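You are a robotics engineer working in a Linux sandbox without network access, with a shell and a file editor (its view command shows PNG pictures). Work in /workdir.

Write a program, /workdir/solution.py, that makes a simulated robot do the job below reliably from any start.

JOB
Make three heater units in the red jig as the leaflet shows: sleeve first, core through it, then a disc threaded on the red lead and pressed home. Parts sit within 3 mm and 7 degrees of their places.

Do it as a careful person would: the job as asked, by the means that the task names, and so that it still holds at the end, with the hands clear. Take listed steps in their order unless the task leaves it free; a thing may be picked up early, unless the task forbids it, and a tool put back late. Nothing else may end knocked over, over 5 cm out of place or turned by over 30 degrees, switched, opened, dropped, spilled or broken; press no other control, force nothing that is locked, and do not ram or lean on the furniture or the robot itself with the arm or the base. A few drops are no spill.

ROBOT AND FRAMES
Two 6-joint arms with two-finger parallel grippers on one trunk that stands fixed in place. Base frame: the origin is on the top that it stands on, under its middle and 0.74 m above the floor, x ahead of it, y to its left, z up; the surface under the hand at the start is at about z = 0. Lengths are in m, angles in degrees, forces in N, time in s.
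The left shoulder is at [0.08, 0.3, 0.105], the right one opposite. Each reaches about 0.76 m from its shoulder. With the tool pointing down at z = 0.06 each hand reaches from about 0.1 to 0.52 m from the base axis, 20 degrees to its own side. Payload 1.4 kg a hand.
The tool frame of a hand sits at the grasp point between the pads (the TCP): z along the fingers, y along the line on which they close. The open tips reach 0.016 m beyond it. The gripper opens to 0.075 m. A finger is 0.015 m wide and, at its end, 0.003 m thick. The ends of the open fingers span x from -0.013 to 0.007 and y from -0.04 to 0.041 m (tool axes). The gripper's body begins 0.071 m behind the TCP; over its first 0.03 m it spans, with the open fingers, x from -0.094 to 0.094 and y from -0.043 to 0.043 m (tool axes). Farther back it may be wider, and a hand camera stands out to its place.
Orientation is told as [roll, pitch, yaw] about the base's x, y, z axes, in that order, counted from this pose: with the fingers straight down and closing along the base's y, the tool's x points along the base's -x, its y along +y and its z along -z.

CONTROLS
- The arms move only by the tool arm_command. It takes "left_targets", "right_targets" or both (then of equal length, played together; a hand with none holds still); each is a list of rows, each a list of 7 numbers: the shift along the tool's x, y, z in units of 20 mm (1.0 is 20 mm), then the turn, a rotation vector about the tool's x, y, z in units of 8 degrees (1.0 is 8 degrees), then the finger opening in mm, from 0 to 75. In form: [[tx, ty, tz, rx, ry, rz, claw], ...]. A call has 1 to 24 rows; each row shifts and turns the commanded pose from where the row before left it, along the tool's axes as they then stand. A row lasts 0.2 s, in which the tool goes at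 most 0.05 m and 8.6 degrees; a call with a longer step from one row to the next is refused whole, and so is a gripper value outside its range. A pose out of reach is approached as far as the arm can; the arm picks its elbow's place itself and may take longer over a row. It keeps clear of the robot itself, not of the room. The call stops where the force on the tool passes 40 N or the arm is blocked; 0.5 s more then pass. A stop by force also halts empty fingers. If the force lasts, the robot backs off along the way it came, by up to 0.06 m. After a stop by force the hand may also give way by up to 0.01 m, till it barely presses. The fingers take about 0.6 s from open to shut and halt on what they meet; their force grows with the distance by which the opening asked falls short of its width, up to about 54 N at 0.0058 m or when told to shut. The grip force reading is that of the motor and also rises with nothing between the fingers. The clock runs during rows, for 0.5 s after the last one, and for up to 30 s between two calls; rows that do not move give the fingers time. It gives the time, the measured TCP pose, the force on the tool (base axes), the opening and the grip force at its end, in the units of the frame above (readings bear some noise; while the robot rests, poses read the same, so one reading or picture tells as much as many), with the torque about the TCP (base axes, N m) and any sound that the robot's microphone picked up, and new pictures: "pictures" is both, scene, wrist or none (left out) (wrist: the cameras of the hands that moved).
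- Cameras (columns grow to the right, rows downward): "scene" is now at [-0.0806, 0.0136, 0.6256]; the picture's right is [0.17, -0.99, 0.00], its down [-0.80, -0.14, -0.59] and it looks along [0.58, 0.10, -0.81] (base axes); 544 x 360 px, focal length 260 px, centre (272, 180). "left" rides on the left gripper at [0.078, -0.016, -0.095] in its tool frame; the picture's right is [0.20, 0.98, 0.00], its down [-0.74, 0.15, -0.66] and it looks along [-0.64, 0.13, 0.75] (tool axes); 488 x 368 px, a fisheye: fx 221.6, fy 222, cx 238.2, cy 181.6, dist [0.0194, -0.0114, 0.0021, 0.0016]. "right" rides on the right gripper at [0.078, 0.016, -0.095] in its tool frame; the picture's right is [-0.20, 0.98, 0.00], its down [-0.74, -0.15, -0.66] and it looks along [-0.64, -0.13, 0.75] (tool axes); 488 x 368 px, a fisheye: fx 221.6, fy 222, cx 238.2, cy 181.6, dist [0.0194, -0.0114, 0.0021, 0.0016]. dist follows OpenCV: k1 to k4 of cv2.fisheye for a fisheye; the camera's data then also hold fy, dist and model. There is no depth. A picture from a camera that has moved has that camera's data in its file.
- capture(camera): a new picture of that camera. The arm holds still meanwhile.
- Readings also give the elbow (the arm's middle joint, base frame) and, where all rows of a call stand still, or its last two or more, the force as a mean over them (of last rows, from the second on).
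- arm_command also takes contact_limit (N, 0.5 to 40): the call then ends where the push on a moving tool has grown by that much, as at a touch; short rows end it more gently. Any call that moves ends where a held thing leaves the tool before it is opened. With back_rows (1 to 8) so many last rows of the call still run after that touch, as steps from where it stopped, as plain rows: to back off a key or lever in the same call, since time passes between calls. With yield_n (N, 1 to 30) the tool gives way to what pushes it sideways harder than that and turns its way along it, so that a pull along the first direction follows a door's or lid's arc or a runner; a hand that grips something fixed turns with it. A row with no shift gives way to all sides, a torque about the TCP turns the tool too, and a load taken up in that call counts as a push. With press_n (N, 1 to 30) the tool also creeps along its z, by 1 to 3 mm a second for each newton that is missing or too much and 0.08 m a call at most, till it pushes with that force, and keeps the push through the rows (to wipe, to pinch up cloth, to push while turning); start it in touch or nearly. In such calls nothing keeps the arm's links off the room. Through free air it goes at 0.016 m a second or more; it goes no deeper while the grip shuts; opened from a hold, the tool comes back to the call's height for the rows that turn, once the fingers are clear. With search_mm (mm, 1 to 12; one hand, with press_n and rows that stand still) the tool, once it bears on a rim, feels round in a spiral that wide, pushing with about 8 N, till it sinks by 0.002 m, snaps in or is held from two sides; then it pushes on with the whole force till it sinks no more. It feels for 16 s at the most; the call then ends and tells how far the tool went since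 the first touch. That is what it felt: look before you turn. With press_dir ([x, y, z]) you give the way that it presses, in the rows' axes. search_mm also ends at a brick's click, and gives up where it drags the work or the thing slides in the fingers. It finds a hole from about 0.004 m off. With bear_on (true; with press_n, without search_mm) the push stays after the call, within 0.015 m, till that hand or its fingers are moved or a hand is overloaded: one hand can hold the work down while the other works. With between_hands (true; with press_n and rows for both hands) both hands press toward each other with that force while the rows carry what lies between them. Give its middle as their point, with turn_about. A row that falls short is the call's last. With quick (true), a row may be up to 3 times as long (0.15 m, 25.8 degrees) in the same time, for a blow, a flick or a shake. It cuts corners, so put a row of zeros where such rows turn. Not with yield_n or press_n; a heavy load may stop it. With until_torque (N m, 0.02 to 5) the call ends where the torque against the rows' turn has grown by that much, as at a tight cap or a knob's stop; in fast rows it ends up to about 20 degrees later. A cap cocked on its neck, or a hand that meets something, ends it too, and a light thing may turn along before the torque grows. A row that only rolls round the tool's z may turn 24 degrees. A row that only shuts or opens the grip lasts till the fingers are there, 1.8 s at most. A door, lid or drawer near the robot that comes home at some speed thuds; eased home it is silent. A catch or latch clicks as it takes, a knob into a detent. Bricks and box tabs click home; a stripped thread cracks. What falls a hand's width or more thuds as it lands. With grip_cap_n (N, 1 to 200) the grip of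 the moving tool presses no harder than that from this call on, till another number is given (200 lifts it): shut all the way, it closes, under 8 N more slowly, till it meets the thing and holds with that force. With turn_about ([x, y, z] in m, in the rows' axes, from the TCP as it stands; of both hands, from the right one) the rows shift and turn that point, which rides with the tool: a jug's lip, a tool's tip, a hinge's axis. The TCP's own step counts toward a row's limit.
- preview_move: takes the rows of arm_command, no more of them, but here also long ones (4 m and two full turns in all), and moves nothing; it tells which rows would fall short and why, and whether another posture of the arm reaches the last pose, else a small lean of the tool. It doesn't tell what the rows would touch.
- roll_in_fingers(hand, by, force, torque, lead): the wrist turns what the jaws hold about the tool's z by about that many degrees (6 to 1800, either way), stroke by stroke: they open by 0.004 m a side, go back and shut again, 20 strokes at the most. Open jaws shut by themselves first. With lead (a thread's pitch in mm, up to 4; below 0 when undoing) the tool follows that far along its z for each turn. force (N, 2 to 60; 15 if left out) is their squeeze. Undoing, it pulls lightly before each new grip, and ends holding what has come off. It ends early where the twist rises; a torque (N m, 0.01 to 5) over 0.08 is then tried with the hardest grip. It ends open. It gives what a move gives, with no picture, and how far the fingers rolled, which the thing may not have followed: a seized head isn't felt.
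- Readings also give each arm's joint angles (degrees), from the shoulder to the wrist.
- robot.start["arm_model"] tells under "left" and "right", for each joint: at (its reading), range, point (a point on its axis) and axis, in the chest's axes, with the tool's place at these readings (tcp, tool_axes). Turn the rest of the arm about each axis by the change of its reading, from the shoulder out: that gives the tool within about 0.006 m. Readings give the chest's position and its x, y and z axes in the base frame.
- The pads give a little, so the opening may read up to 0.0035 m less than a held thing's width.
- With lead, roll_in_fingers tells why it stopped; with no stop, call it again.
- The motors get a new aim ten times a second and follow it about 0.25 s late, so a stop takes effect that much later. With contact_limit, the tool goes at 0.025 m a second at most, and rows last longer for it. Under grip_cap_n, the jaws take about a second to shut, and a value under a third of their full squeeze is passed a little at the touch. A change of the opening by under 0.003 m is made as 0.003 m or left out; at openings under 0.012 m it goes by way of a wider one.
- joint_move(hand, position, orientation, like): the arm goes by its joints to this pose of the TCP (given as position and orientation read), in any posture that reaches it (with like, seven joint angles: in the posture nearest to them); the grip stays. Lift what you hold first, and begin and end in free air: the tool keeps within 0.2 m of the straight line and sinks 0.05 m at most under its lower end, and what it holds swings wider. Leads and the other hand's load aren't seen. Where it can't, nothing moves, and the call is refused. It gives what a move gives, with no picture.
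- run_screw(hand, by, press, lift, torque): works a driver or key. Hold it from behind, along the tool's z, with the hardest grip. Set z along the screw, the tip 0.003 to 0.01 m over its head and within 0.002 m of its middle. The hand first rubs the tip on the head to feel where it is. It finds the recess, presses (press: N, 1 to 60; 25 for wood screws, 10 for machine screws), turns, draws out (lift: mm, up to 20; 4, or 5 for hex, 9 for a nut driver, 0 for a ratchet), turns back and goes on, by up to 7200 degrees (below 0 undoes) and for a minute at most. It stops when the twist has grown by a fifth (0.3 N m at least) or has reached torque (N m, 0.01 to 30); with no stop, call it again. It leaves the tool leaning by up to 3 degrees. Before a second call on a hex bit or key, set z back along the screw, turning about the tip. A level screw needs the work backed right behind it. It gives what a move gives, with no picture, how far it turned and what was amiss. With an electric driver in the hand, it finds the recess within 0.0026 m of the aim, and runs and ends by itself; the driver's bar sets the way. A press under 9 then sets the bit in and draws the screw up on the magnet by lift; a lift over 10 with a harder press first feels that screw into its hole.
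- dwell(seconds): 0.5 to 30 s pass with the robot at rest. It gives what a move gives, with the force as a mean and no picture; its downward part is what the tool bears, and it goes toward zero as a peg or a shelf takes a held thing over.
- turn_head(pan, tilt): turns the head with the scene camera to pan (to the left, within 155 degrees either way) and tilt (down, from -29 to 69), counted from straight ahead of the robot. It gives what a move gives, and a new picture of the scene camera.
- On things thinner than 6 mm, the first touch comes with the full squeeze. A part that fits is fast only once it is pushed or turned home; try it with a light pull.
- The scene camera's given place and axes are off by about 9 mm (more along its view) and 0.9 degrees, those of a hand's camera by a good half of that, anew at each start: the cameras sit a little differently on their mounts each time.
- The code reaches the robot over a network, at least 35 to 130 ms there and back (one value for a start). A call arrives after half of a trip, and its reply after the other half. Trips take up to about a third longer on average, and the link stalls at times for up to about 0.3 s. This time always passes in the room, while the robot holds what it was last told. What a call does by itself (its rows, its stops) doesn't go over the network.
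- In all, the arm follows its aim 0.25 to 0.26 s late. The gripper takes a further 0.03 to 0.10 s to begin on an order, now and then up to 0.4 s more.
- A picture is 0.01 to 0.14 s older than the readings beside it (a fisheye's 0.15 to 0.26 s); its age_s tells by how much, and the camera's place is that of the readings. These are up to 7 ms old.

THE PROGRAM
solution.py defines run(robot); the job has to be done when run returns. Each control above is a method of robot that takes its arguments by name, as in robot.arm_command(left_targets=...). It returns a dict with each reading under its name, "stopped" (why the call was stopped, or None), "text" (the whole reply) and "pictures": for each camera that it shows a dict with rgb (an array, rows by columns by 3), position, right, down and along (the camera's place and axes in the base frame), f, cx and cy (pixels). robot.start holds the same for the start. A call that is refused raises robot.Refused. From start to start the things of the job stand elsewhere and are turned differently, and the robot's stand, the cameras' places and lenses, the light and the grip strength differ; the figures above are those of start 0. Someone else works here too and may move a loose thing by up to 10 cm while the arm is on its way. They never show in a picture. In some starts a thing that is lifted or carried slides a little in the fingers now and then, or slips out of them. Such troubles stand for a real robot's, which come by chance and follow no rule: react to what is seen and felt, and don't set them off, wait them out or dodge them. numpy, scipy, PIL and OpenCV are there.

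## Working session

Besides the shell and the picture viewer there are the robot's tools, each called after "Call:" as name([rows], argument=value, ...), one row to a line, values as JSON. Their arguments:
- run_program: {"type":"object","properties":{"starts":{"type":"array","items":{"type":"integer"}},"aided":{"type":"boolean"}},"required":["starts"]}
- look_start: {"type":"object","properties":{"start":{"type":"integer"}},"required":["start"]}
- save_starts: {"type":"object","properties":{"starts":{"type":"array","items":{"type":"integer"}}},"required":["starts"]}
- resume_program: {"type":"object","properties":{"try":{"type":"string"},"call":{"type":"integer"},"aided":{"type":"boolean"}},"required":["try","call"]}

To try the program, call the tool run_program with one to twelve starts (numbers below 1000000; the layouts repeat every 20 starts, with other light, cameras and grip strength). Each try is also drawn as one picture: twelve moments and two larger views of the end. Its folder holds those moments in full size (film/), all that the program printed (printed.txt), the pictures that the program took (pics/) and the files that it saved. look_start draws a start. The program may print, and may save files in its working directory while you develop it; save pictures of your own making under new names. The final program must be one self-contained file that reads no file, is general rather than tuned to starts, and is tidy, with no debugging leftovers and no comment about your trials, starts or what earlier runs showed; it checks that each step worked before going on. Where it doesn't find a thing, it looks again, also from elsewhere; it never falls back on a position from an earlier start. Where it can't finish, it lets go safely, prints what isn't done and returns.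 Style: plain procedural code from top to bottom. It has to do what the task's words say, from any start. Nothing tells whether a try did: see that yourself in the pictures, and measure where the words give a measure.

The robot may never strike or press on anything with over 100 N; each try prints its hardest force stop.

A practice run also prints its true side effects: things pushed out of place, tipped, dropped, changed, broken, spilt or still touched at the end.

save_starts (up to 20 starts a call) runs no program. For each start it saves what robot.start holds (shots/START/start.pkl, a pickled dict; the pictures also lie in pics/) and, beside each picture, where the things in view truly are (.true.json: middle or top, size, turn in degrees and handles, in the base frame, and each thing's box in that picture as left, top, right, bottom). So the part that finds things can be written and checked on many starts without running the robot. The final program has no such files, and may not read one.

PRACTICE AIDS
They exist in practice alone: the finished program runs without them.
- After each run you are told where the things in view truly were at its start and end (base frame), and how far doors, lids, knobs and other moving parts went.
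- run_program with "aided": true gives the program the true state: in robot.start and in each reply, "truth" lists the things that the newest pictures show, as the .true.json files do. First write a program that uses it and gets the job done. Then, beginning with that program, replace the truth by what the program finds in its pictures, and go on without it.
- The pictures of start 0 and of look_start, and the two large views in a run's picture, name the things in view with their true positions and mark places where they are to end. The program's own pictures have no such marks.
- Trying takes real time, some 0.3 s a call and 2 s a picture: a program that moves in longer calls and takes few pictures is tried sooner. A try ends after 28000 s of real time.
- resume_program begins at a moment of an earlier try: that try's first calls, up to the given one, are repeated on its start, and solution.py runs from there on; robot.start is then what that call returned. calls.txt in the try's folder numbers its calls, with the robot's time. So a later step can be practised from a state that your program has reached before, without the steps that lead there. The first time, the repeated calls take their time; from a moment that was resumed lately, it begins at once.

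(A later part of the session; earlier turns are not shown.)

```bash
cd /workdir/dev; wc -l src/*; cat src/a_head.py src/b_motion.py
```

```text
  138 src/a_head.py
  168 src/b_motion.py
  184 src/c_vision.py
  129 src/d_things.py
   96 src/e_parts.py
   93 src/f_plan.py
   86 src/g_survey.py
  119 src/h_pick.py
  129 src/i_set.py
   48 src/k_run.py
 1190 total
"""Makes three heater units in the red jig: sleeves, then cores, then discs pressed home.

The scene camera only tells roughly where things are. Each pick and each fit is steered by the
hand's own camera, which matches the known outlines of the jig, holders, tray and parts to the
edges in its picture. Lengths are in metres and angles in degrees, unless noted.
"""
import itertools

import cv2
import numpy as np
from scipy import ndimage
from scipy.optimize import linear_sum_assignment
from scipy.spatial.transform import Rotation

# ---------------------------------------------------------------- sizes

MM = 0.001
UP = np.array([0.0, 0.0, 1.0])
FINGERS_DOWN = np.diag([-1.0, 1.0, -1.0])
CORNERS = np.array([[1, 1, 0], [-1, 1, 0], [-1, -1, 0], [1, -1, 0]])

# Length, width, height of the side face, and height of the top above the table.
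BLOCKS = {
    "jig": (0.170, 0.0554, 0.014, 0.032),
    "sleeve holder": (0.160, 0.048, 0.016, 0.016),
    "core holder": (0.160, 0.048, 0.026, 0.026),
    "tray": (0.170, 0.200, 0.0, 0.016),
}
FLOOR = 0.004
JIG_PITCH = 0.055
HOLDER_PITCH = 0.052
SLEEVE_LENGTH, SLEEVE_RADIUS = 0.030, 0.003
PIN_LENGTH, PIN_RADIUS = 0.043, 0.00165
COLLAR_HEIGHT, COLLAR_WIDTH = 0.010, 0.0086
CORE_LENGTH, LEAD_END, LEAD_RADIUS = 0.085, 0.0818, 0.0008
DISC_HEIGHT, DISC_RADIUS = 0.0073, 0.01225

# For each kind of part: its width between the pads, the opening for taking it, the fingertips' height
# above its lower end, the height to come from, the lift that frees it, its lower end's height above
# the jig's top when seated, how far it goes in, and how far off it still finds its way.
KINDS = {
    "sleeve": {"width": 0.006, "opening": 0.026, "grip": 0.021, "hover": 0.045, "lift": 0.030,
               "seat": -0.016, "depth": 0.016, "play": 0.0010},
    "core": {"width": 0.009, "opening": 0.030, "grip": 0.041, "hover": 0.060, "lift": 0.050,
             "seat": -0.028, "depth": 0.042, "play": 0.0013},
    "disc": {"width": 0.025, "opening": 0.040, "grip": 0.0012, "hover": 0.045, "lift": 0.025,
             "seat": 0.025, "depth": 0.032, "play": 0.0020},
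}

# Corners of one finger in the tool frame, with y counted from its pad.
FINGER = MM * np.array([
    [6.2, 1.0, 16.3], [6.7, 3.1, 13.0], [6.6, 7.4, -10.5], [6.3, 26.1, -55.0],
    [-5.9, -0.4, 14.7], [-42.4, 1.9, -25.0], [6.5, 0.0, -10.0],
    [6.5, 0.0, -70.0], [6.5, 28.0, -70.0], [-60.0, 0.0, -60.0], [-60.0, 28.0, -70.0]])

# What the program knows at each moment; run() fills these.
LINK = {}
HANDS = {}
PLACES = {}
STOCK = {}
UNITS = []
TROUBLES = []


# ---------------------------------------------------------------- frames

def frame(turn=None, place=None):
    """A pose, or a stack of poses, from its rotation and its place."""
    turn = np.eye(3) if turn is None else turn
    pose = np.tile(np.eye(4), turn.shape[:-2] + (1, 1))
    pose[..., :3, :3] = turn
    pose[..., :3, 3] = 0.0 if place is None else place
    return pose


def inverse(pose):
    return frame(pose[:3, :3].T, -pose[:3, :3].T @ pose[:3, 3])


def apply(pose, points):
    return np.asarray(points) @ np.swapaxes(pose[..., :3, :3], -1, -2) + (
        pose[..., None, :3, 3] if pose.ndim > 2 else pose[:3, 3])


def shifted(pose, by):
    return frame(pose[..., :3, :3], pose[..., :3, 3] + by)


def turn_by(vector):
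    """Rotation matrix of a rotation vector in radians."""
    return Rotation.from_rotvec(vector).as_matrix()


def nudge(steps):
    """Poses of small steps, each a shift and a rotation vector."""
    return frame(turn_by(steps[..., 3:]), steps[..., :3])


def step_of(pose):
    return np.r_[pose[:3, 3], Rotation.from_matrix(pose[:3, :3]).as_rotvec()]


def about_z(angle):
    return turn_by(np.radians(angle)[..., None] * UP)


def unit(vectors):
    return vectors / (np.linalg.norm(vectors, axis=-1, keepdims=True) + 1e-12)


def apart(a, b):
    """The level distance between the places of two poses."""
    return np.linalg.norm((a - b)[..., :2, 3], axis=-1)


def bearing(vector):
    return np.degrees(np.arctan2(vector[..., 1], vector[..., 0]))


def wrapped(angle, period=360.0):
    return (angle + period / 2) % period - period / 2


def turn_onto(a, b):
    """The shortest rotation that takes direction a to direction b."""
    axis = np.cross(a, b)
    return turn_by(unit(axis) * np.arctan2(np.linalg.norm(axis), a @ b))


def hand_axes(yaw, lean):
    """Tool axes with a level closing line, the fingers leaning forward toward the bearing yaw."""
    return about_z(yaw) @ turn_by([0.0, -np.radians(lean), 0.0]) @ FINGERS_DOWN


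def spread(shift_mm, turn_deg):
    """Standard deviations of a pose, along and about its own axes."""
    return np.r_[np.broadcast_to(shift_mm, 3) * MM, np.radians(np.broadcast_to(turn_deg, 3))]


# ---------------------------------------------------------------- arm motion

TRAVEL_HEIGHT = 0.17
TOUCH = 3.5


def reading(hand):
    """The tool's pose as the motors tell it."""
    reply = LINK["reply"]
    turn = Rotation.from_euler("xyz", reply[hand + "_orientation"], degrees=True).as_matrix()
    return frame(turn @ FINGERS_DOWN, reply[hand + "_position"])


def force_on(hand):
    return np.array(LINK["reply"][hand + "_force"])


def arm_turn(hand, place):
    return about_z(bearing(place - HANDS[hand]["base"]))


def tilt_error(hand, place):
    """The rotation from the read to the true tool axes. It swings round with the arm."""
    swing = arm_turn(hand, place)
    return swing @ HANDS[hand]["tilt"] @ np.swapaxes(swing, -1, -2)


def tool_pose(hand):
    read = reading(hand)
    return frame(tilt_error(hand, read[:3, 3]) @ read[:3, :3], read[:3, 3])


def as_command(hand, pose):
    place = pose[..., :3, 3]
    return frame(np.swapaxes(tilt_error(hand, place), -1, -2) @ pose[..., :3, :3], place)


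def arm_shape(hand, poses):
    """For these tool poses: how far the tightest joint stays from its limit, the shoulder and the elbow."""
    x_axis, y_axis, z_axis, place = (poses[..., :3, k] for k in range(4))
    wrist = place - 0.0445 * x_axis - 0.166 * z_axis - HANDS[hand]["base"]
    out = unit(wrist * [1, 1, 0])
    pitch = np.arctan2((z_axis * out).sum(-1), z_axis[..., 2])
    far = (wrist * out).sum(-1) - 0.0742 * np.sin(pitch) - 0.02
    high = wrist[..., 2] - 0.0742 * np.cos(pitch) - 0.105
    upper, fore = 0.264, 0.2523
    bend = np.arccos(np.clip((far ** 2 + high ** 2 - upper ** 2 - fore ** 2) / (2 * upper * fore), -1, 1))
    lift = np.arctan2(far, high) - np.arctan2(fore * np.sin(bend), upper + fore * np.cos(bend))
    wrist_pitch = wrapped(np.degrees(pitch - lift - bend) - 13.75)
    level_x = unit(np.cross(np.cross(UP, out), z_axis))
    roll = np.degrees(np.arctan2((y_axis * level_x).sum(-1), (x_axis * level_x).sum(-1)))
    bend = np.degrees(bend)
    room = np.minimum.reduce([0.6 * (bend - 12), 158 - bend, 88 - np.abs(wrist_pitch), 118 - np.abs(roll)])
    shoulder = HANDS[hand]["base"] + 0.02 * out + 0.105 * UP
    return room, shoulder, shoulder + upper * (np.sin(lift)[..., None] * out + np.cos(lift)[..., None] * UP)


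def within_reach(hand, pose):
    """The pose, leaned outward as little as the arm needs to get there."""
    axis = -arm_turn(hand, pose[:3, 3])[:, 1]
    options = frame(turn_by(np.radians(np.arange(0, 61, 2))[:, None] * axis) @ pose[:3, :3], pose[:3, 3])
    room = arm_shape(hand, options)[0]
    return options[np.argmax(room >= min(4.0, room.max()))]


def rows_between(start, poses, opening, stride):
    rows = []
    for end in poses:
        step = step_of(inverse(start) @ end)
        count = int(max(np.linalg.norm(step[:3]) / stride, np.linalg.norm(step[3:]) / (4 * stride))) + 1
        for k in range(count):
            shift = turn_by(step[3:] * k / count).T @ step[:3] / count
            rows.append([*map(float, shift / 0.02), *map(float, np.degrees(step[3:]) / count / 8), opening / MM])
        start = end
    return rows


def command(hand, poses=(), opening=None, stride=0.03, rest=0, **options):
    """Runs the aim through these poses. Returns False if the arm was stopped on the way."""
    state = HANDS[hand]
    if opening is not None:
        state["opening"] = float(opening)
    rows = rows_between(state["aim"], poses, state["opening"], stride)
    rows += [[0.0] * 6 + [state["opening"] / MM]] * rest
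    if len(poses):
        state["aim"] = poses[-1]
    for k in range(0, len(rows), 24):
        reply = LINK["robot"].arm_command(**{hand + "_targets": rows[k:k + 24]}, pictures="none", **options)
        LINK["reply"] = reply
        LINK["heard"] += reply["text"].partition("heard:")[2].partition("\n")[0]
        if reply["stopped"] or "commanded pose is now" in reply["text"]:
            state["aim"] = reading(hand)
            return False
    if np.linalg.norm(force_on(hand)) < TOUCH:
        lag = np.clip((reading(hand) - state["aim"])[:3, 3], -6 * MM, 6 * MM)
        state["lag"] = 0.3 * state["lag"] + 0.7 * lag
    return True


def move(hand, pose, **options):
    """A short straight move, aimed off by as much as the soft joints lag behind hereabouts."""
    return command(hand, [shifted(as_command(hand, pose), -HANDS[hand]["lag"])], **options)


def route(hand, start, goal):
    """Poses that lead up from start, across at travel height clear of the arm's base, and down to goal."""
    base = HANDS[hand]["base"]
    angles = [Rotation.from_matrix(arm_turn(hand, end[:3, 3]).T @ end[:3, :3] @ FINGERS_DOWN).as_euler("ZYX")
              for end in (start, goal)]
    tops = [np.r_[end[:2, 3], max(end[2, 3], TRAVEL_HEIGHT)] for end in (start, goal)]
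    nearest = min(np.linalg.norm((top - base)[:2]) for top in tops)
    poses = [shifted(start, t * (tops[0] - start[:3, 3])) for t in (0.25, 0.5, 0.75)]
    for t in np.linspace(0, 1, 9):
        place = tops[0] + t * (tops[1] - tops[0])
        out = (place - base) * [1, 1, 0]
        least = min(0.22, nearest + 0.3 * t * (1 - t))
        place = place + unit(out) * max(0.0, least - np.linalg.norm(out))
        turn = Rotation.from_euler("ZYX", angles[0] + t * (angles[1] - angles[0])).as_matrix()
        poses.append(frame(arm_turn(hand, place) @ turn @ FINGERS_DOWN, place))
    poses += [shifted(goal, t * (tops[1] - goal[:3, 3])) for t in (0.75, 0.5, 0.25, 0.0)]
    return [within_reach(hand, pose) for pose in poses]


def travel(hand, goal, **options):
    """Brings the tool to a far pose. Returns False if it didn't get there."""
    goal = within_reach(hand, as_command(hand, goal))
    for _ in range(2):
        if command(hand, route(hand, HANDS[hand]["aim"], goal), rest=1, **options):
            return True
        if LINK["reply"]["stopped"]:
            break
    return False


def settle(hand, pose, within=0.5 * MM):
    """Brings the tool to the pose against the joints' friction. Returns False if it was stopped."""
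    for _ in range(6):
        if not move(hand, pose, stride=0.008):
            return False
        if np.linalg.norm((pose - reading(hand))[:3, 3] * [1, 1, 0.5]) < within:
            break
    return True


def set_fingers(hand, opening, **options):
    command(hand, opening=opening, rest=4, **options)
    return LINK["reply"][hand + "_opening"]


def lower(hand, depth, step=1.5 * MM, limit=TOUCH):
    """Lowers the tool step by step, giving way sideways. Returns True once it bears on something."""
    count = int(np.ceil(depth / step))
    for _ in range(count):
        sideways = force_on(hand) * [1, 1, 0]
        give = unit(sideways) * np.clip(np.linalg.norm(sideways) - 2, 0, 3) * 0.25 * MM
        if not command(hand, [shifted(HANDS[hand]["aim"], give - depth / count * UP)]):
            return True
        if force_on(hand)[2] > limit and command(hand, rest=3) and force_on(hand)[2] > limit - 0.5:
            return True
    return False


def rise(hand, height):
    """Raises the tool straight up from where it really is."""
    start = frame(HANDS[hand]["aim"][:3, :3], reading(hand)[:3, 3] - HANDS[hand]["lag"])
    poses = [within_reach(hand, shifted(start, t * height * UP)) for t in (0.0, 0.25, 0.5, 0.75, 1.0)]
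    return command(hand, poses, stride=0.008)
```

```bash
cd /workdir/dev; cat src/c_vision.py src/d_things.py
```

```text
# ---------------------------------------------------------------- pictures

def to_pixels(view, points):
    """Pixels of points given in the camera's frame."""
    centre = np.array([view["cx"], view["cy"]])
    if "dist" not in view:
        return points[..., :2] / np.maximum(points[..., 2:], MM) * view["f"] + centre
    radius = np.hypot(points[..., 0], points[..., 1]) + 1e-12
    angle = np.arctan2(radius, points[..., 2])
    bent = angle * np.polyval([*view["dist"][::-1], 1.0], angle ** 2)
    return points[..., :2] * (bent / radius)[..., None] * [view["f"], view["fy"]] + centre


def pixels_of(view, pose, points):
    """Pixels of points of a thing that stands at pose."""
    return to_pixels(view, apply(inverse(view["eye"]) @ pose, points))


def sample(image, pixels, how=cv2.INTER_LINEAR):
    pixels = np.atleast_2d(pixels).astype(np.float32)
    values = cv2.remap(image, pixels[..., 0], pixels[..., 1], how)
    return values.reshape(pixels.shape[:-1] + image.shape[2:])


def hide(view, pose, points, margin=2):
    """Takes the convex hull of these points out of the view's usable pixels."""
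    points = np.asarray(points)
    between = points[:, None, None] + np.linspace(0, 1, 5)[:, None] * (points[:, None] - points[:, None, None])
    hull = cv2.convexHull(np.round(pixels_of(view, pose, between.reshape(-1, 3))).astype(np.int32))
    cv2.fillConvexPoly(view["clear"], hull, 0)
    cv2.polylines(view["clear"], [hull], True, 0, 2 * margin)


def finger_corners(side, opening):
    return (FINGER + [0, opening / 2, 0]) * [1, side, 1]


def make_view(picture):
    view = dict(picture, image=picture["rgb"].astype(np.float32), slopes={})
    axes = Rotation.from_matrix(np.c_[picture["right"], picture["down"], picture["along"]]).as_matrix()
    view["eye"] = frame(axes, picture["position"])
    view["clear"] = np.zeros(picture["rgb"].shape[:2], np.uint8)
    view["clear"][3:-3, 3:-3] = 1
    if "dist" in view:
        rows, columns = np.indices(view["clear"].shape)
        view["clear"][(np.hypot(columns - view["cx"], rows - view["cy"]) > 236) | (rows > 300)] = 0
    return view


def take_picture(camera):
    return make_view(LINK["robot"].capture(camera=camera)["pictures"][camera])


def look(hand):
    """A picture of the hand's camera, with its true mount and with the fingers masked."""
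    view = take_picture(hand)
    view["tool"] = tool_pose(hand)
    view["eye"] = view["tool"] @ HANDS[hand]["mount"]
    for side in (-1, 1):
        corners = finger_corners(side, LINK["reply"][hand + "_opening"])
        hide(view, view["tool"], corners[[0, 1, 2, 4, 6]])
        hide(view, view["tool"], corners[2:])
    return view


# ---------------------------------------------------------------- matching outlines to edges
# An outline has one row per point: its place, its direction (anticlockwise round the thing as the
# camera sees it) and the mix of red, green and blue that falls on leaving the thing. A mix of
# zeros stands for any change of colour.

BLOOM = 0.3
REDDER = np.array([0.7, -0.7, 0.0])
BRIGHTER = np.array([0.5, 0.5, 0.5])
PALER = np.array([0.0, 0.7, 0.7])
ANY_CHANGE = np.zeros(3)


def line(a, b, count, mix):
    a, b = np.asarray(a, float), np.asarray(b, float)
    places = a + ((np.arange(count) + 0.5) / count)[:, None] * (b - a)
    return np.c_[places, np.tile(unit(b - a), (count, 1)), np.tile(mix, (count, 1))]


def arc(radius, height, first, last, count, mix):
    angles = np.radians(np.linspace(first, last, count))
    c, s, zero = np.cos(angles), np.sin(angles), np.zeros(count)
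    return np.c_[radius * c, radius * s, zero + height, -s, c, zero, np.tile(mix, (count, 1))]


def flanks(eye, radius, low, high, count, mix):
    """The two sides of an upright cylinder."""
    side = radius * np.cross(UP, unit(eye * [1, 1, 0]))
    return np.vstack([line(side + low * UP, side + high * UP, count, mix),
                      line(high * UP - side, low * UP - side, count, mix)])


def outline_pixels(view, pose, outline):
    """Where an outline shows, its outward normals there, and which of its points can be seen."""
    pixels = pixels_of(view, pose, outline[:, :3])
    along = unit(pixels_of(view, pose, outline[:, :3] + 0.1 * MM * outline[:, 3:6]) - pixels)
    return pixels, along[:, ::-1] * [-1, 1], sample(view["clear"], pixels, cv2.INTER_NEAREST) > 0


def fall(slopes, mix):
    return np.where(mix.any(-1), -(slopes * mix).sum(-1), 0.8 * np.linalg.norm(slopes, axis=-1))


def nearest_edges(view, pixels, normals, mix, reach):
    """Offset along each normal to the best edge within reach, in pixels, and that edge's strength."""
    steps = np.arange(-reach - 2, reach + 2.01, 0.5)
    across = pixels[:, None] + steps[:, None] * normals[:, None]
    along = normals[:, None, ::-1] * [1, -1]
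    colours = sum(sample(view["image"], across + k * along, cv2.INTER_CUBIC) for k in (-1, 0, 1)) / 3
    strength = fall(2 * ndimage.gaussian_filter1d(colours, 1.4, axis=1, order=1), mix[:, None])[:, 3:-3]
    steps = steps[4:-4]
    before, here, after = strength[:, :-2], strength[:, 1:-1], strength[:, 2:]
    peaks = np.where((here >= before) & (here > after), here, 0.0)
    best = np.arange(len(pixels)), np.argmax(peaks * np.exp(-0.5 * (steps / reach) ** 2), axis=1)
    bend = np.minimum((before - 2 * here + after)[best], -1e-6)
    return steps[best[1]] + np.clip(0.25 * (before - after)[best] / bend, -0.25, 0.25), peaks[best]


def rough_scores(view, poses, outline, blur, faint):
    """How well the outline lies on edges of the blurred picture, for many poses at once."""
    if blur not in view["slopes"]:
        soft = cv2.GaussianBlur(view["image"], (0, 0), blur)
        view["slopes"][blur] = [cv2.Sobel(soft, cv2.CV_32F, *d) * blur / 8 * view["clear"][..., None]
                                for d in ((1, 0), (0, 1))]
    _, normals, _ = outline_pixels(view, poses[0], outline)
    pixels = pixels_of(view, poses, outline[:, :3])
    slopes = sum(sample(image, pixels) * normals[:, k, None] for k, image in enumerate(view["slopes"][blur]))
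    strength = fall(slopes, outline[:, 6:])
    return (strength / (np.abs(strength) + 2 * faint)).sum(axis=1)


def refine(views, shape, pose, guess, doubt, faint):
    """Least-squares fit of the outline to the nearest edges. Returns the pose and a report.

    Bright things look a little too large, so the outline may also swell by part of a pixel.
    """
    swell, doubt = BLOOM, np.r_[doubt, 0.2]
    for reach in (4, 3, 2, 2):
        found = []
        for view in views:
            outline = shape(view, apply(inverse(pose), view["eye"][:3, 3]))
            pixels, normals, seen = outline_pixels(view, pose, outline)
            offsets, strength = nearest_edges(view, pixels + swell * normals, normals, outline[:, 6:], reach)
            edges = pixels + (swell + offsets)[:, None] * normals
            found.append((view, outline[:, :3], edges, normals, seen, strength))
        seen, strength = (np.concatenate([f[k] for f in found]) for k in (4, 5))
        usable = seen * np.clip(strength / faint - 0.5, 0, 1)
        for _ in range(3):
            poses = pose @ nudge(np.vstack([np.zeros(6), 1e-6 * np.eye(6)]))
            misses = np.hstack([((pixels_of(f[0], poses, f[1]) - f[2]) * f[3]).sum(-1) for f in found]) + swell
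            slopes = np.vstack([(misses[1:] - misses[0]) / 1e-6, np.ones(len(seen))])
            agree = usable / (1 + (misses[0] / (0.3 * reach)) ** 2)
            weights = agree / 0.5 ** 2
            off = np.r_[step_of(inverse(guess) @ pose), swell - BLOOM]
            certainty = (slopes * weights) @ slopes.T + np.diag(doubt ** -2.0)
            step = -np.linalg.solve(certainty, (slopes * weights) @ misses[0] + off / doubt ** 2)
            pose, swell = pose @ nudge(step[:6]), swell + step[6]
    return pose, {"share": agree.sum() / max(seen.sum(), 1), "seen": seen.mean(), "swell": swell,
                  "score": agree.sum() - 0.5 * ((off / doubt) ** 2).sum(),
                  "doubt": np.sqrt(np.diag(np.linalg.inv(certainty)))[:6]}


def fit(views, shape, guess, doubt, faint=4.0, blurs=()):
    """Finds the pose of a shape near guess. With blurs, it first tries many poses within the doubt."""
    starts = [guess]
    if blurs:
        random = np.random.default_rng(0)
        outlines = [shape(view, apply(inverse(guess), view["eye"][:3, 3])) for view in views]
        best, width = np.zeros((1, 6)), 1.1 * doubt
        for blur in blurs:
            steps = np.vstack([best, best[random.integers(len(best), size=1500)]
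                               + width * random.standard_normal((1500, 6))])
            poses = guess @ nudge(steps)
            scores = sum(rough_scores(v, poses, o, blur, faint) for v, o in zip(views, outlines))
            best = steps[np.argsort(0.2 * ((steps / doubt) ** 2).sum(axis=1) - scores)[:20]]
            width = 0.45 * width
        starts += list(guess @ nudge(best[[0, 1, 3, 7]]))
    return max((refine(views, shape, start, guess, doubt, faint) for start in starts), key=lambda f: f[1]["score"])


# ---------------------------------------------------------------- the cameras' mounts

def fingers_outline(view, eye):
    parts = []
    for side in (-1, 1):
        tip, taper, kink, knuckle, heel, root = finger_corners(side, view["opening"])[:6]
        edges = [(taper, kink, 8), (kink, knuckle, 14)]
        if side * (heel[1] - eye[1]) > 4 * MM:
            edges.append((root, heel, 14))
        for a, b, count in edges:
            a, b = a + 0.12 * (b - a), b + 0.12 * (a - b)
            parts.append(line(*((b, a) if side < 0 else (a, b))[::-1], count, -BRIGHTER))
        ahead = unit(tip - (kink + 0.7 * heel + 0.3 * root) / 2)
        across = unit(np.cross(ahead, tip - eye))
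        parts.append(line(tip - 1e-5 * across, tip + 1e-5 * across, 3, -BRIGHTER))
    return np.vstack(parts)


def find_mount(hand):
    """Finds where the hand's camera really sits, from the outline of its fingers against the wall."""
    side = np.sign(HANDS[hand]["base"][1])
    for yaw, lean in ((10, 58), (35, 66), (-10, 70)):
        travel(hand, frame(hand_axes(side * yaw, lean), HANDS[hand]["base"] + [0.23, side * 0.15, 0.19]))
        views = []
        for opening in (0.075, 0.026):
            opening = set_fingers(hand, opening)
            views.append(dict(take_picture(hand), eye=HANDS[hand]["mount"], opening=opening))
        fingers, report = fit(views, fingers_outline, np.eye(4), spread(5, 0.3), blurs=(6, 4, 2, 1.5))
        if report["share"] > 0.75:
            HANDS[hand]["mount"] = inverse(fingers) @ HANDS[hand]["mount"]
            return True
    return False


# ---------------------------------------------------------------- jig, holders and tray

def colour_maps(view):
    """How much each pixel looks like the jig, a holder, the tray, the table or a white part (0 to 1)."""
    if "maps" not in view:
        r, g, b = cv2.GaussianBlur(view["image"], (0, 0), 0.8).transpose(2, 0, 1)
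        total = r + g + b + 30
        red = np.clip(10 * (r - np.maximum(g, b)) / total - 0.3, 0, 1)
        blue = np.clip(12 * (b - g) / total - 0.7, 0, 1)
        greenish = (g - r) / total
        mat = (greenish > 0.04) & (blue == 0) & (view["clear"] > 0)
        usual, level = (np.median(greenish[mat]), np.median(g[mat])) if mat.any() else (0.1, 80.0)
        table = np.clip(2.5 * greenish / usual - 0.6, 0, 1) * (1 - blue)
        plain = (1 - table) * (1 - red) * (1 - blue)
        bright = np.clip(2 * np.minimum(r, g) / level - 2.4, 0, 1)
        view["maps"] = {"jig": red, "tray": blue, "table": table, "white": bright * (1 - red),
                        "sleeve holder": plain * (1 - bright), "core holder": plain * (1 - bright)}
    return view["maps"]


def plan_view(view, values, height, centre, span, cell):
    """A map of the picture's values on a level plane: the map and its cells' places."""
    steps = np.arange(-span, span + cell / 2, cell)
    places = np.stack(np.meshgrid(centre[0] + steps, centre[1] + steps, [height], indexing="ij"), -1)[:, :, 0]
    pixels = pixels_of(view, np.eye(4), places.reshape(-1, 3)).reshape(len(steps), -1, 2)
    return sample((values * view["clear"]).astype(np.float32), pixels), places


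def spot_block(view, name, centre, span, avoid=()):
    """The level rectangle near centre that looks most like the block: its pose and a score up to 1."""
    length, width, _, top = BLOCKS[name]
    maps, cell, rim = colour_maps(view), 0.004, 0.018
    span += 0.14
    own, places = plan_view(view, maps[name], top - 2 * MM, centre, span, cell)
    table, _ = plan_view(view, maps["table"], top - 2 * MM, centre, span, cell)
    white, _ = plan_view(view, maps["white"], top - 2 * MM, centre, span, cell)
    allowed = np.abs(places[..., :2] - centre[:2]).max(-1) < span - 0.14
    for other in avoid:
        allowed &= np.linalg.norm(places[..., :2] - other[:2], axis=-1) > 0.055
    size = int((np.hypot(length, width) / 2 + rim) / cell) + 1
    grid = np.moveaxis(np.mgrid[-size:size + 1, -size:size + 1, 0:1][..., 0], 0, -1) * cell
    best = None, -np.inf
    for yaw in range(-180, 0, 3):
        outside = (np.abs(grid @ about_z(yaw))[..., :2] - [length / 2, width / 2]).max(-1)
        inner = np.clip(0.5 - outside / cell, 0, 1).astype(np.float32)
        ring = (1 - inner) * (outside < rim)
        scores = (cv2.filter2D(own - table - 0.3 * white, -1, inner / inner.sum())
                  + cv2.filter2D(table - own, -1, ring / ring.sum())) / 2
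        at = np.unravel_index(np.argmax(np.where(allowed, scores, -np.inf)), scores.shape)
        if scores[at] > best[1]:
            best = frame(about_z(yaw), np.r_[places[at][:2], top]), scores[at]
    return best


def block_shape(name):
    length, width, side, _ = BLOCKS[name]
    fold, bevel = (REDDER, 0.5 * MM) if name == "jig" else (BRIGHTER, 0.0)
    corners = CORNERS * [length / 2, width / 2, 0] - bevel * UP

    def shape(view, eye):
        parts = []
        for a, b in zip(corners, np.roll(corners, -1, axis=0)):
            along = unit(b - a)
            a, b = a + 3 * MM * along, b - 3 * MM * along
            count = int(np.linalg.norm(b - a) / (3.5 * MM))
            facing = unit(eye - (a + b) / 2) @ np.cross(along, UP)
            if facing < 0.06 or facing > 0.15:
                parts.append(line(a, b, count, fold if facing > 0.06 else REDDER))
            if facing > 0.25:
                parts.append(line(a - side * UP, b - side * UP, count // 2, REDDER))
        return np.vstack(parts)
    return shape


def sight_block(hand, view, name, close=False):
    """Updates the block's place from this picture, and the hand's tilt, as the block stands level."""
    shape, guess, faint = block_shape(name), PLACES[name], 3.0 if name == "jig" else 1.5
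    if close:
        pose, report = fit([view], shape, guess, spread(2.0, (0.5, 0.5, 1.0)), faint, (2, 1.5))
    else:
        starts = [guess, spot_block(view, name, guess[:3, 3], 0.03)[0]]
        pose, report = max((fit([view], shape, start, spread((8, 8, 7), (2, 2, 3)), faint, (6, 4, 2, 1.5))
                            for start in starts), key=lambda found: found[1]["score"])
    if report["share"] < 0.35 or report["seen"] < 0.3:
        return False
    if pose[:3, 0] @ guess[:3, 0] < 0:
        pose = pose @ frame(about_z(180))
    level, tcp = turn_onto(pose[:3, 2], UP), view["tool"][:3, 3]
    swing = arm_turn(hand, tcp)
    HANDS[hand]["tilt"] = swing.T @ level @ swing @ HANDS[hand]["tilt"]
    level = frame(level, tcp - level @ tcp)
    view["tool"], view["eye"], PLACES[name] = level @ view["tool"], level @ view["eye"], level @ pose
    view["over"] = name
    return True
```

```bash
cd /workdir/dev; cat src/e_parts.py src/f_plan.py src/g_survey.py
```

```text
# ---------------------------------------------------------------- the parts' outlines
# A part's frame lies at its lower end, with z along its axis.

def tube(eye, radius, low, high, count, mix, ends):
    """Silhouette of an upright cylinder seen from above, with its lower and upper ends or without."""
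    facing = bearing(eye)
    parts = [flanks(eye, radius, low + 0.5 * MM, high - 0.5 * MM, count, mix)]
    count = int(5 + 1500 * radius)
    if "lower" in ends:
        parts.append(arc(radius, low, facing - 65, facing + 65, count, mix))
    if "upper" in ends:
        parts.append(arc(radius, high, facing + 105, facing + 255, count, mix))
    return np.vstack(parts)


def sleeve_shape(sunk):
    def shape(view, eye):
        facing = bearing(eye)
        if view.get("over") == "jig":
            return np.vstack([tube(eye, SLEEVE_RADIUS, sunk, SLEEVE_LENGTH, 10, -REDDER, []),
                              arc(2.5 * MM, SLEEVE_LENGTH - 0.3 * MM, facing + 135, facing + 225, 9, -REDDER)])
        return np.vstack([tube(eye, SLEEVE_RADIUS, sunk, SLEEVE_LENGTH, 8, PALER, ["upper"]),
                          arc(SLEEVE_RADIUS, SLEEVE_LENGTH, facing - 60, facing + 60, 7, PALER)])
    return shape


def collar_outline(eye):
    corners = CORNERS * COLLAR_WIDTH / 2
    low, high = PIN_LENGTH * UP, (PIN_LENGTH + COLLAR_HEIGHT) * UP
    ahead = np.roll(corners, -1, axis=0)
    facing = (unit(eye - low - corners) * unit(corners + ahead)).sum(axis=1)
    parts = []
    for k, (a, b) in enumerate(zip(corners, ahead)):
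        inset = 0.1 * (b - a)
        if not 0 < facing[k] < 0.25:
            parts.append(line(a + inset + high, b - inset + high, 6, PALER))
        if facing[k] > 0:
            parts.append(line(a + inset + low, b - inset + low, 6, ANY_CHANGE))
        if (facing[k] > 0) != (facing[k - 3] > 0):
            parts.append(line(*((b + low, b + high) if facing[k] > 0 else (b + high, b + low)), 5, ANY_CHANGE))
    return np.vstack(parts)


def core_shape(sunk):
    def shape(view, eye):
        parts = [collar_outline(eye),
                 tube(eye, LEAD_RADIUS, PIN_LENGTH + COLLAR_HEIGHT + 6 * MM, LEAD_END, 12, REDDER, []),
                 arc(0.3 * MM, LEAD_END, bearing(eye) + 150, bearing(eye) + 210, 4, REDDER)]
        if sunk < PIN_LENGTH - 10 * MM:
            parts.append(tube(eye, PIN_RADIUS, max(sunk, 4 * MM), PIN_LENGTH - 5 * MM, 10, ANY_CHANGE, []))
        return np.vstack(parts)
    return shape


def disc_shape(sunk):
    def shape(view, eye):
        facing = bearing(eye)
        return np.vstack([tube(eye, DISC_RADIUS, sunk, DISC_HEIGHT, 3, ANY_CHANGE, ["lower", "upper"]),
                          arc(DISC_RADIUS, DISC_HEIGHT, facing - 65, facing + 65, 16, BRIGHTER)])
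    return shape


def end_shape(kind):
    """The lower end of a sleeve or core against the red jig. Blur makes it look a little short."""
    radius, low, high, blunt, short = MM * np.array((3, 1.5, 14, 2.5, 0.3) if kind == "sleeve" else (1.65, 4, 22, 0.5, 1.7))

    def shape(view, eye):
        return np.vstack([flanks(eye, radius, low, high, 8, -REDDER),
                          arc(blunt, short, bearing(eye) - 45, bearing(eye) + 45, 8, -REDDER)])
    return shape


def see_part(view, kind, guess, doubt, sunk=0.0, pivot=0.0):
    """Fits a part that stands this deep in its hole and may tip about a point this high on it."""
    shape = {"sleeve": sleeve_shape, "core": core_shape, "disc": disc_shape}[kind](sunk)
    raised = lambda view, eye: shape(view, eye + pivot * UP) - np.r_[pivot * UP, np.zeros(6)]
    blurs = (4, 2, 1.5, 1) if doubt[:3].max() > 2 * MM else (2, 1.5, 1)
    pose, report = fit([view], raised, guess @ frame(None, pivot * UP), doubt, blurs=blurs)
    return pose @ frame(None, -pivot * UP), report


def spot_discs(view, centre, span, height):
    """Discs that lie near centre, with their lower faces at about this height."""
    white, places = plan_view(view, colour_maps(view)["white"], height + DISC_HEIGHT, centre, span, 2 * MM)
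    radius = np.hypot(*np.mgrid[-12:13, -12:13]) * 2 * MM
    inner, ring = radius < DISC_RADIUS - 2 * MM, (radius > DISC_RADIUS + 5 * MM) & (radius < 0.024)
    scores = cv2.filter2D(white, -1, inner / inner.sum() - ring / ring.sum())
    discs = []
    for place in places[(scores == ndimage.maximum_filter(scores, 13)) & (scores > 0.4)]:
        if any(np.linalg.norm((place - disc[:3, 3])[:2]) < 0.018 for disc in discs):
            continue
        pose, report = see_part(view, "disc", frame(None, place - DISC_HEIGHT * UP), spread((4, 4, 2.5), 1))
        if report["share"] > 0.5 and report["seen"] > 0.6:
            discs.append(pose)
    return discs

# ---------------------------------------------------------------- choosing a grip

# The hand in the tool frame: as points of fingers, body and camera, and as balls (place and radius).
HAND_POINTS = MM * np.vstack([
    [[x, side * y, z] for side in (-1, 1) for x, y, z in (
        (6, 19, 10), (6, 24, -10), (-28, 19, -10), (6, 33, -32), (-45, 22, -30), (6, 43, -55), (-55, 36, -55))],
    list(itertools.product((-50, -25, 0, 25, 50), (-50, -25, 0, 25, 50), (-71,))),
    list(itertools.product((64, 94), (-30, 0, 30), (-78, -112)))])
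HAND_BALLS = MM * np.array([[20, 0, -125, 36], [-19, 0, -54, 49], [-44.5, 0, -166, 60]])


def grip_pose(kind, place, yaw, lean):
    """The tool's pose that holds an upright part whose lower end is at place."""
    axes = hand_axes(yaw, lean)
    fingertip = place + KINDS[kind]["grip"] * UP - about_z(yaw)[..., 0] * 5 * MM * (1 - lean / 45)
    return frame(axes, fingertip - axes @ (FINGER[0] * [1, 0, 1]))


def socket(name, index, height=0.0):
    """The pose of a hole of the jig or of a holder, this high above the block's top."""
    pitch = JIG_PITCH if name == "jig" else HOLDER_PITCH
    return PLACES[name] @ frame(None, [(index - 1) * pitch, 0.0, height])


def gap_to_robot(hand, poses):
    """How far the hand stays from its own arm, from the other one and from the scene camera's pole."""
    balls = np.vstack([HAND_BALLS, np.r_[HANDS[hand]["mount"][:3, 3], 0.023]])
    centres = apply(poses, balls[:, :3])
    _, shoulder, elbow = arm_shape(hand, poses)
    other = HANDS[hand]["base"] * [1, -1, 1]
    gaps = []
    for foot, head, radius in ((shoulder * [1, 1, 0], shoulder, 0.04), (shoulder, elbow, 0.03),
                               (other, other + 0.4 * UP, 0.05), (0 * UP, 0.6 * UP, 0.035)):
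        offsets, length = centres - foot[..., None, :], (head - foot)[..., None, :]
        share = np.clip((offsets * length).sum(-1) / (length ** 2).sum(-1), 0, 1)
        gaps.append((np.linalg.norm(offsets - share[..., None] * length, axis=-1) - balls[:, 3]).min(-1) - radius)
    return np.min(gaps, axis=0)


def gap_to_parts(poses, place):
    """How far the hand stays from the tops of the standing parts, other than the one at place."""
    tops = [apply(pose, CORE_LENGTH * UP) for pose in STOCK["core"]]
    tops += [apply(pose, SLEEVE_LENGTH * UP) for pose in STOCK["sleeve"]]
    tops += [socket("jig", k, (0.0, 0.014, 0.057, 0.057)[count])[:3, 3] for k, count in enumerate(UNITS)]
    tops = np.array([top for top in tops if np.linalg.norm((top - place)[:2]) > 0.02])
    offsets = apply(poses, HAND_POINTS)[:, :, None] - tops
    return np.hypot(np.linalg.norm(offsets[..., :2], axis=-1), 1.5 * np.maximum(offsets[..., 2], 0)).min(axis=(1, 2))


def stand_costs(hand, poses, place, lift):
    """How awkward each of these poses is for holding a part at place and for raising it from there."""
    aims = as_command(hand, poses)
    every = np.array([poses, aims, shifted(aims, lift * UP)])
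    room = arm_shape(hand, every[1:])[0].min(axis=0)
    robot_gap, part_gap = gap_to_robot(hand, every).min(axis=0), gap_to_parts(poses, place)
    twist = wrapped(bearing(poses[:, :3, 1]) - 90 - bearing(place - HANDS[hand]["base"]))
    costs = (np.maximum(0, 14 - room) ** 2 / 20 + (twist / 60) ** 2
             + (np.maximum(0, 0.030 - robot_gap) / (6 * MM)) ** 2 + np.maximum(0, 0.032 - part_gap) / (1.5 * MM)
             + 100.0 * ((room < 2) | (robot_gap < 3 * MM) | (part_gap < 0.016)))
    for other, pose in TROUBLES:
        alike = (poses[:, :3, :3] * pose[:3, :3]).sum(axis=(1, 2)) > 1 + 2 * np.cos(np.radians(22))
        costs += 5.0 * (other == hand) * alike * (apart(poses, pose) < 0.025)
    return costs


def best_stand(hand, kind, pose, lean, block, lift):
    """The best yaw for holding a part that stands at pose on this block, and its cost."""
    turns = np.arange(-180.0, 180.0, 10.0)
    yaws = bearing(pose[:3, 0]) + turns
    costs = stand_costs(hand, grip_pose(kind, pose[:3, 3], yaws, lean), pose[:3, 3], lift)
    if block in PLACES:
        costs += 2.0 * np.cos(np.radians(yaws - bearing(PLACES[block][:3, 0]))) ** 2
    if kind == "core":
        costs += np.minimum((wrapped(turns, 90) / 15) ** 2, 3 if block == "jig" else np.inf)
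    return yaws[np.argmin(costs)], costs.min()


def plan_grip(kind, holes):
    """Shares the parts in stock out among the holes. Returns the grip for the most awkward pair, or None."""
    facts, best = KINDS[kind], {}
    for hand, lean in itertools.product(HANDS, range(0, 46, 5)):
        picks = [best_stand(hand, kind, source, lean, kind + " holder", facts["lift"]) for source in STOCK[kind]]
        sets = [best_stand(hand, kind, socket("jig", hole, facts["seat"]), lean, "jig", facts["depth"] + 0.02)
                for hole in holes]
        for i, j in itertools.product(range(len(picks)), range(len(sets))):
            cost = picks[i][1] + sets[j][1] + ((lean - 18) / 12) ** 2 + 0.5 * (not HANDS[hand]["busy"])
            if (i, j) not in best or cost < best[i, j]["cost"]:
                best[i, j] = {"cost": cost, "hand": hand, "lean": lean, "pick": picks[i][0], "set": sets[j][0],
                              "hole": holes[j], "source": STOCK[kind][i]}
    costs = np.reshape([grip["cost"] for grip in best.values()], (-1, len(holes)))
    grips = [best[pair] for pair in zip(*linear_sum_assignment(costs)) if best[pair]["cost"] < 100]
    return max(grips, key=lambda grip: grip["cost"], default=None)
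# ---------------------------------------------------------------- finding things

def use(hand):
    """Sends the other hand to rest on its own side, so that this one has the table to itself."""
    for other, state in HANDS.items():
        if other != hand and state["busy"]:
            near = np.linalg.norm((PLACES["jig"][:3, 3] - state["base"])[:2])
            yaw = np.sign(state["base"][1]) * np.interp(near, (0.15, 0.35), (70, 30))
            travel(other, frame(hand_axes(yaw, 20), state["base"] + about_z(yaw) @ [0.27, 0.0, 0.16]))
        state["busy"] = other == hand


def nearer_hand(place):
    return min(HANDS, key=lambda hand: abs(np.linalg.norm((place - HANDS[hand]["base"])[:2]) - 0.28))


def look_down_on(hand, place, turn=0.0):
    """A picture from high above the place."""
    use(hand)
    out = (place - HANDS[hand]["base"]) * [1, 1, 0]
    far = np.clip(np.linalg.norm(out) - 0.03, 0.2, 0.46)
    lean = np.interp(np.linalg.norm(out) - far, (-0.08, 0.03, 0.2), (0, 18, 35))
    travel(hand, frame(hand_axes(bearing(out) + turn, lean), HANDS[hand]["base"] + far * unit(out) + 0.14 * UP))
    return look(hand)


def overview():
    """The rough places of the blocks in the scene picture. The holders look alike from there."""
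    view, centre = take_picture("scene"), np.array([0.3, 0.12, 0.0])
    places = {name: spot_block(view, name, centre, 0.45)[0] for name in ("jig", "tray")}
    first = spot_block(view, "sleeve holder", centre, 0.45)[0][:3, 3]
    second = spot_block(view, "sleeve holder", centre, 0.45, [first])[0][:3, 3]
    for name, place in zip(("sleeve holder", "core holder"), sorted((first, second), key=lambda p: p[0])):
        places[name] = spot_block(view, name, place, 0.02)[0]
    return places


def survey(hand, name):
    """Looks for a block from above, round where it was last seen. Returns the picture, or None."""
    others = [PLACES[other][:3, 3] for other in BLOCKS if other != name]
    for count, turn in enumerate((0, 35, -35, 0, 35)):
        if count == 3:
            use(None)
            PLACES[name] = overview()[name]
        view = look_down_on(hand, PLACES[name][:3, 3], turn)
        pose, score = spot_block(view, name, PLACES[name][:3, 3], 0.13, others)
        if score < 0.3:
            continue
        moved = apart(pose, PLACES[name])
        PLACES[name] = pose @ frame(about_z(0 if pose[:3, 0] @ PLACES[name][:3, 0] > 0 else 180))
        if moved < 0.05 and (name == "tray" or sight_block(hand, view, name)):
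            return view
    return None


def in_holder(view, kind, index):
    """The pose of the part in this hole of its holder, or None if the hole is empty."""
    name = kind + " holder"
    sunk = BLOCKS[name][3] - FLOOR
    doubt = spread((0.8, 0.8, 0.3), (1.5, 1.5, 12 if kind == "core" else 1))
    pose, report = see_part(view, kind, socket(name, index, -sunk), doubt, sunk + MM)
    return pose if report["share"] > 0.45 else None


def take_stock(kind, hand=None):
    """Finds the parts of this kind that are still to be fitted."""
    name = "tray" if kind == "disc" else kind + " holder"
    view = survey(hand or nearer_hand(PLACES[name][:3, 3]), name)
    if view is None:
        STOCK[kind] = []
    elif kind == "disc":
        STOCK[kind] = spot_discs(view, PLACES[name][:3, 3], 0.14, FLOOR)
    else:
        STOCK[kind] = [pose for pose in (in_holder(view, kind, k) for k in range(3)) if pose is not None]


def find_things():
    """The first look round. Each hand sees a block, which also tells it which way is up."""
    PLACES.update(overview())
    survey("left", "jig")
    for _ in range(2):
        take_stock("sleeve", "right")
        take_stock("core")
        if STOCK["sleeve"] or STOCK["core"]:
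            return
        PLACES["sleeve holder"], PLACES["core holder"] = PLACES["core holder"], PLACES["sleeve holder"]
```

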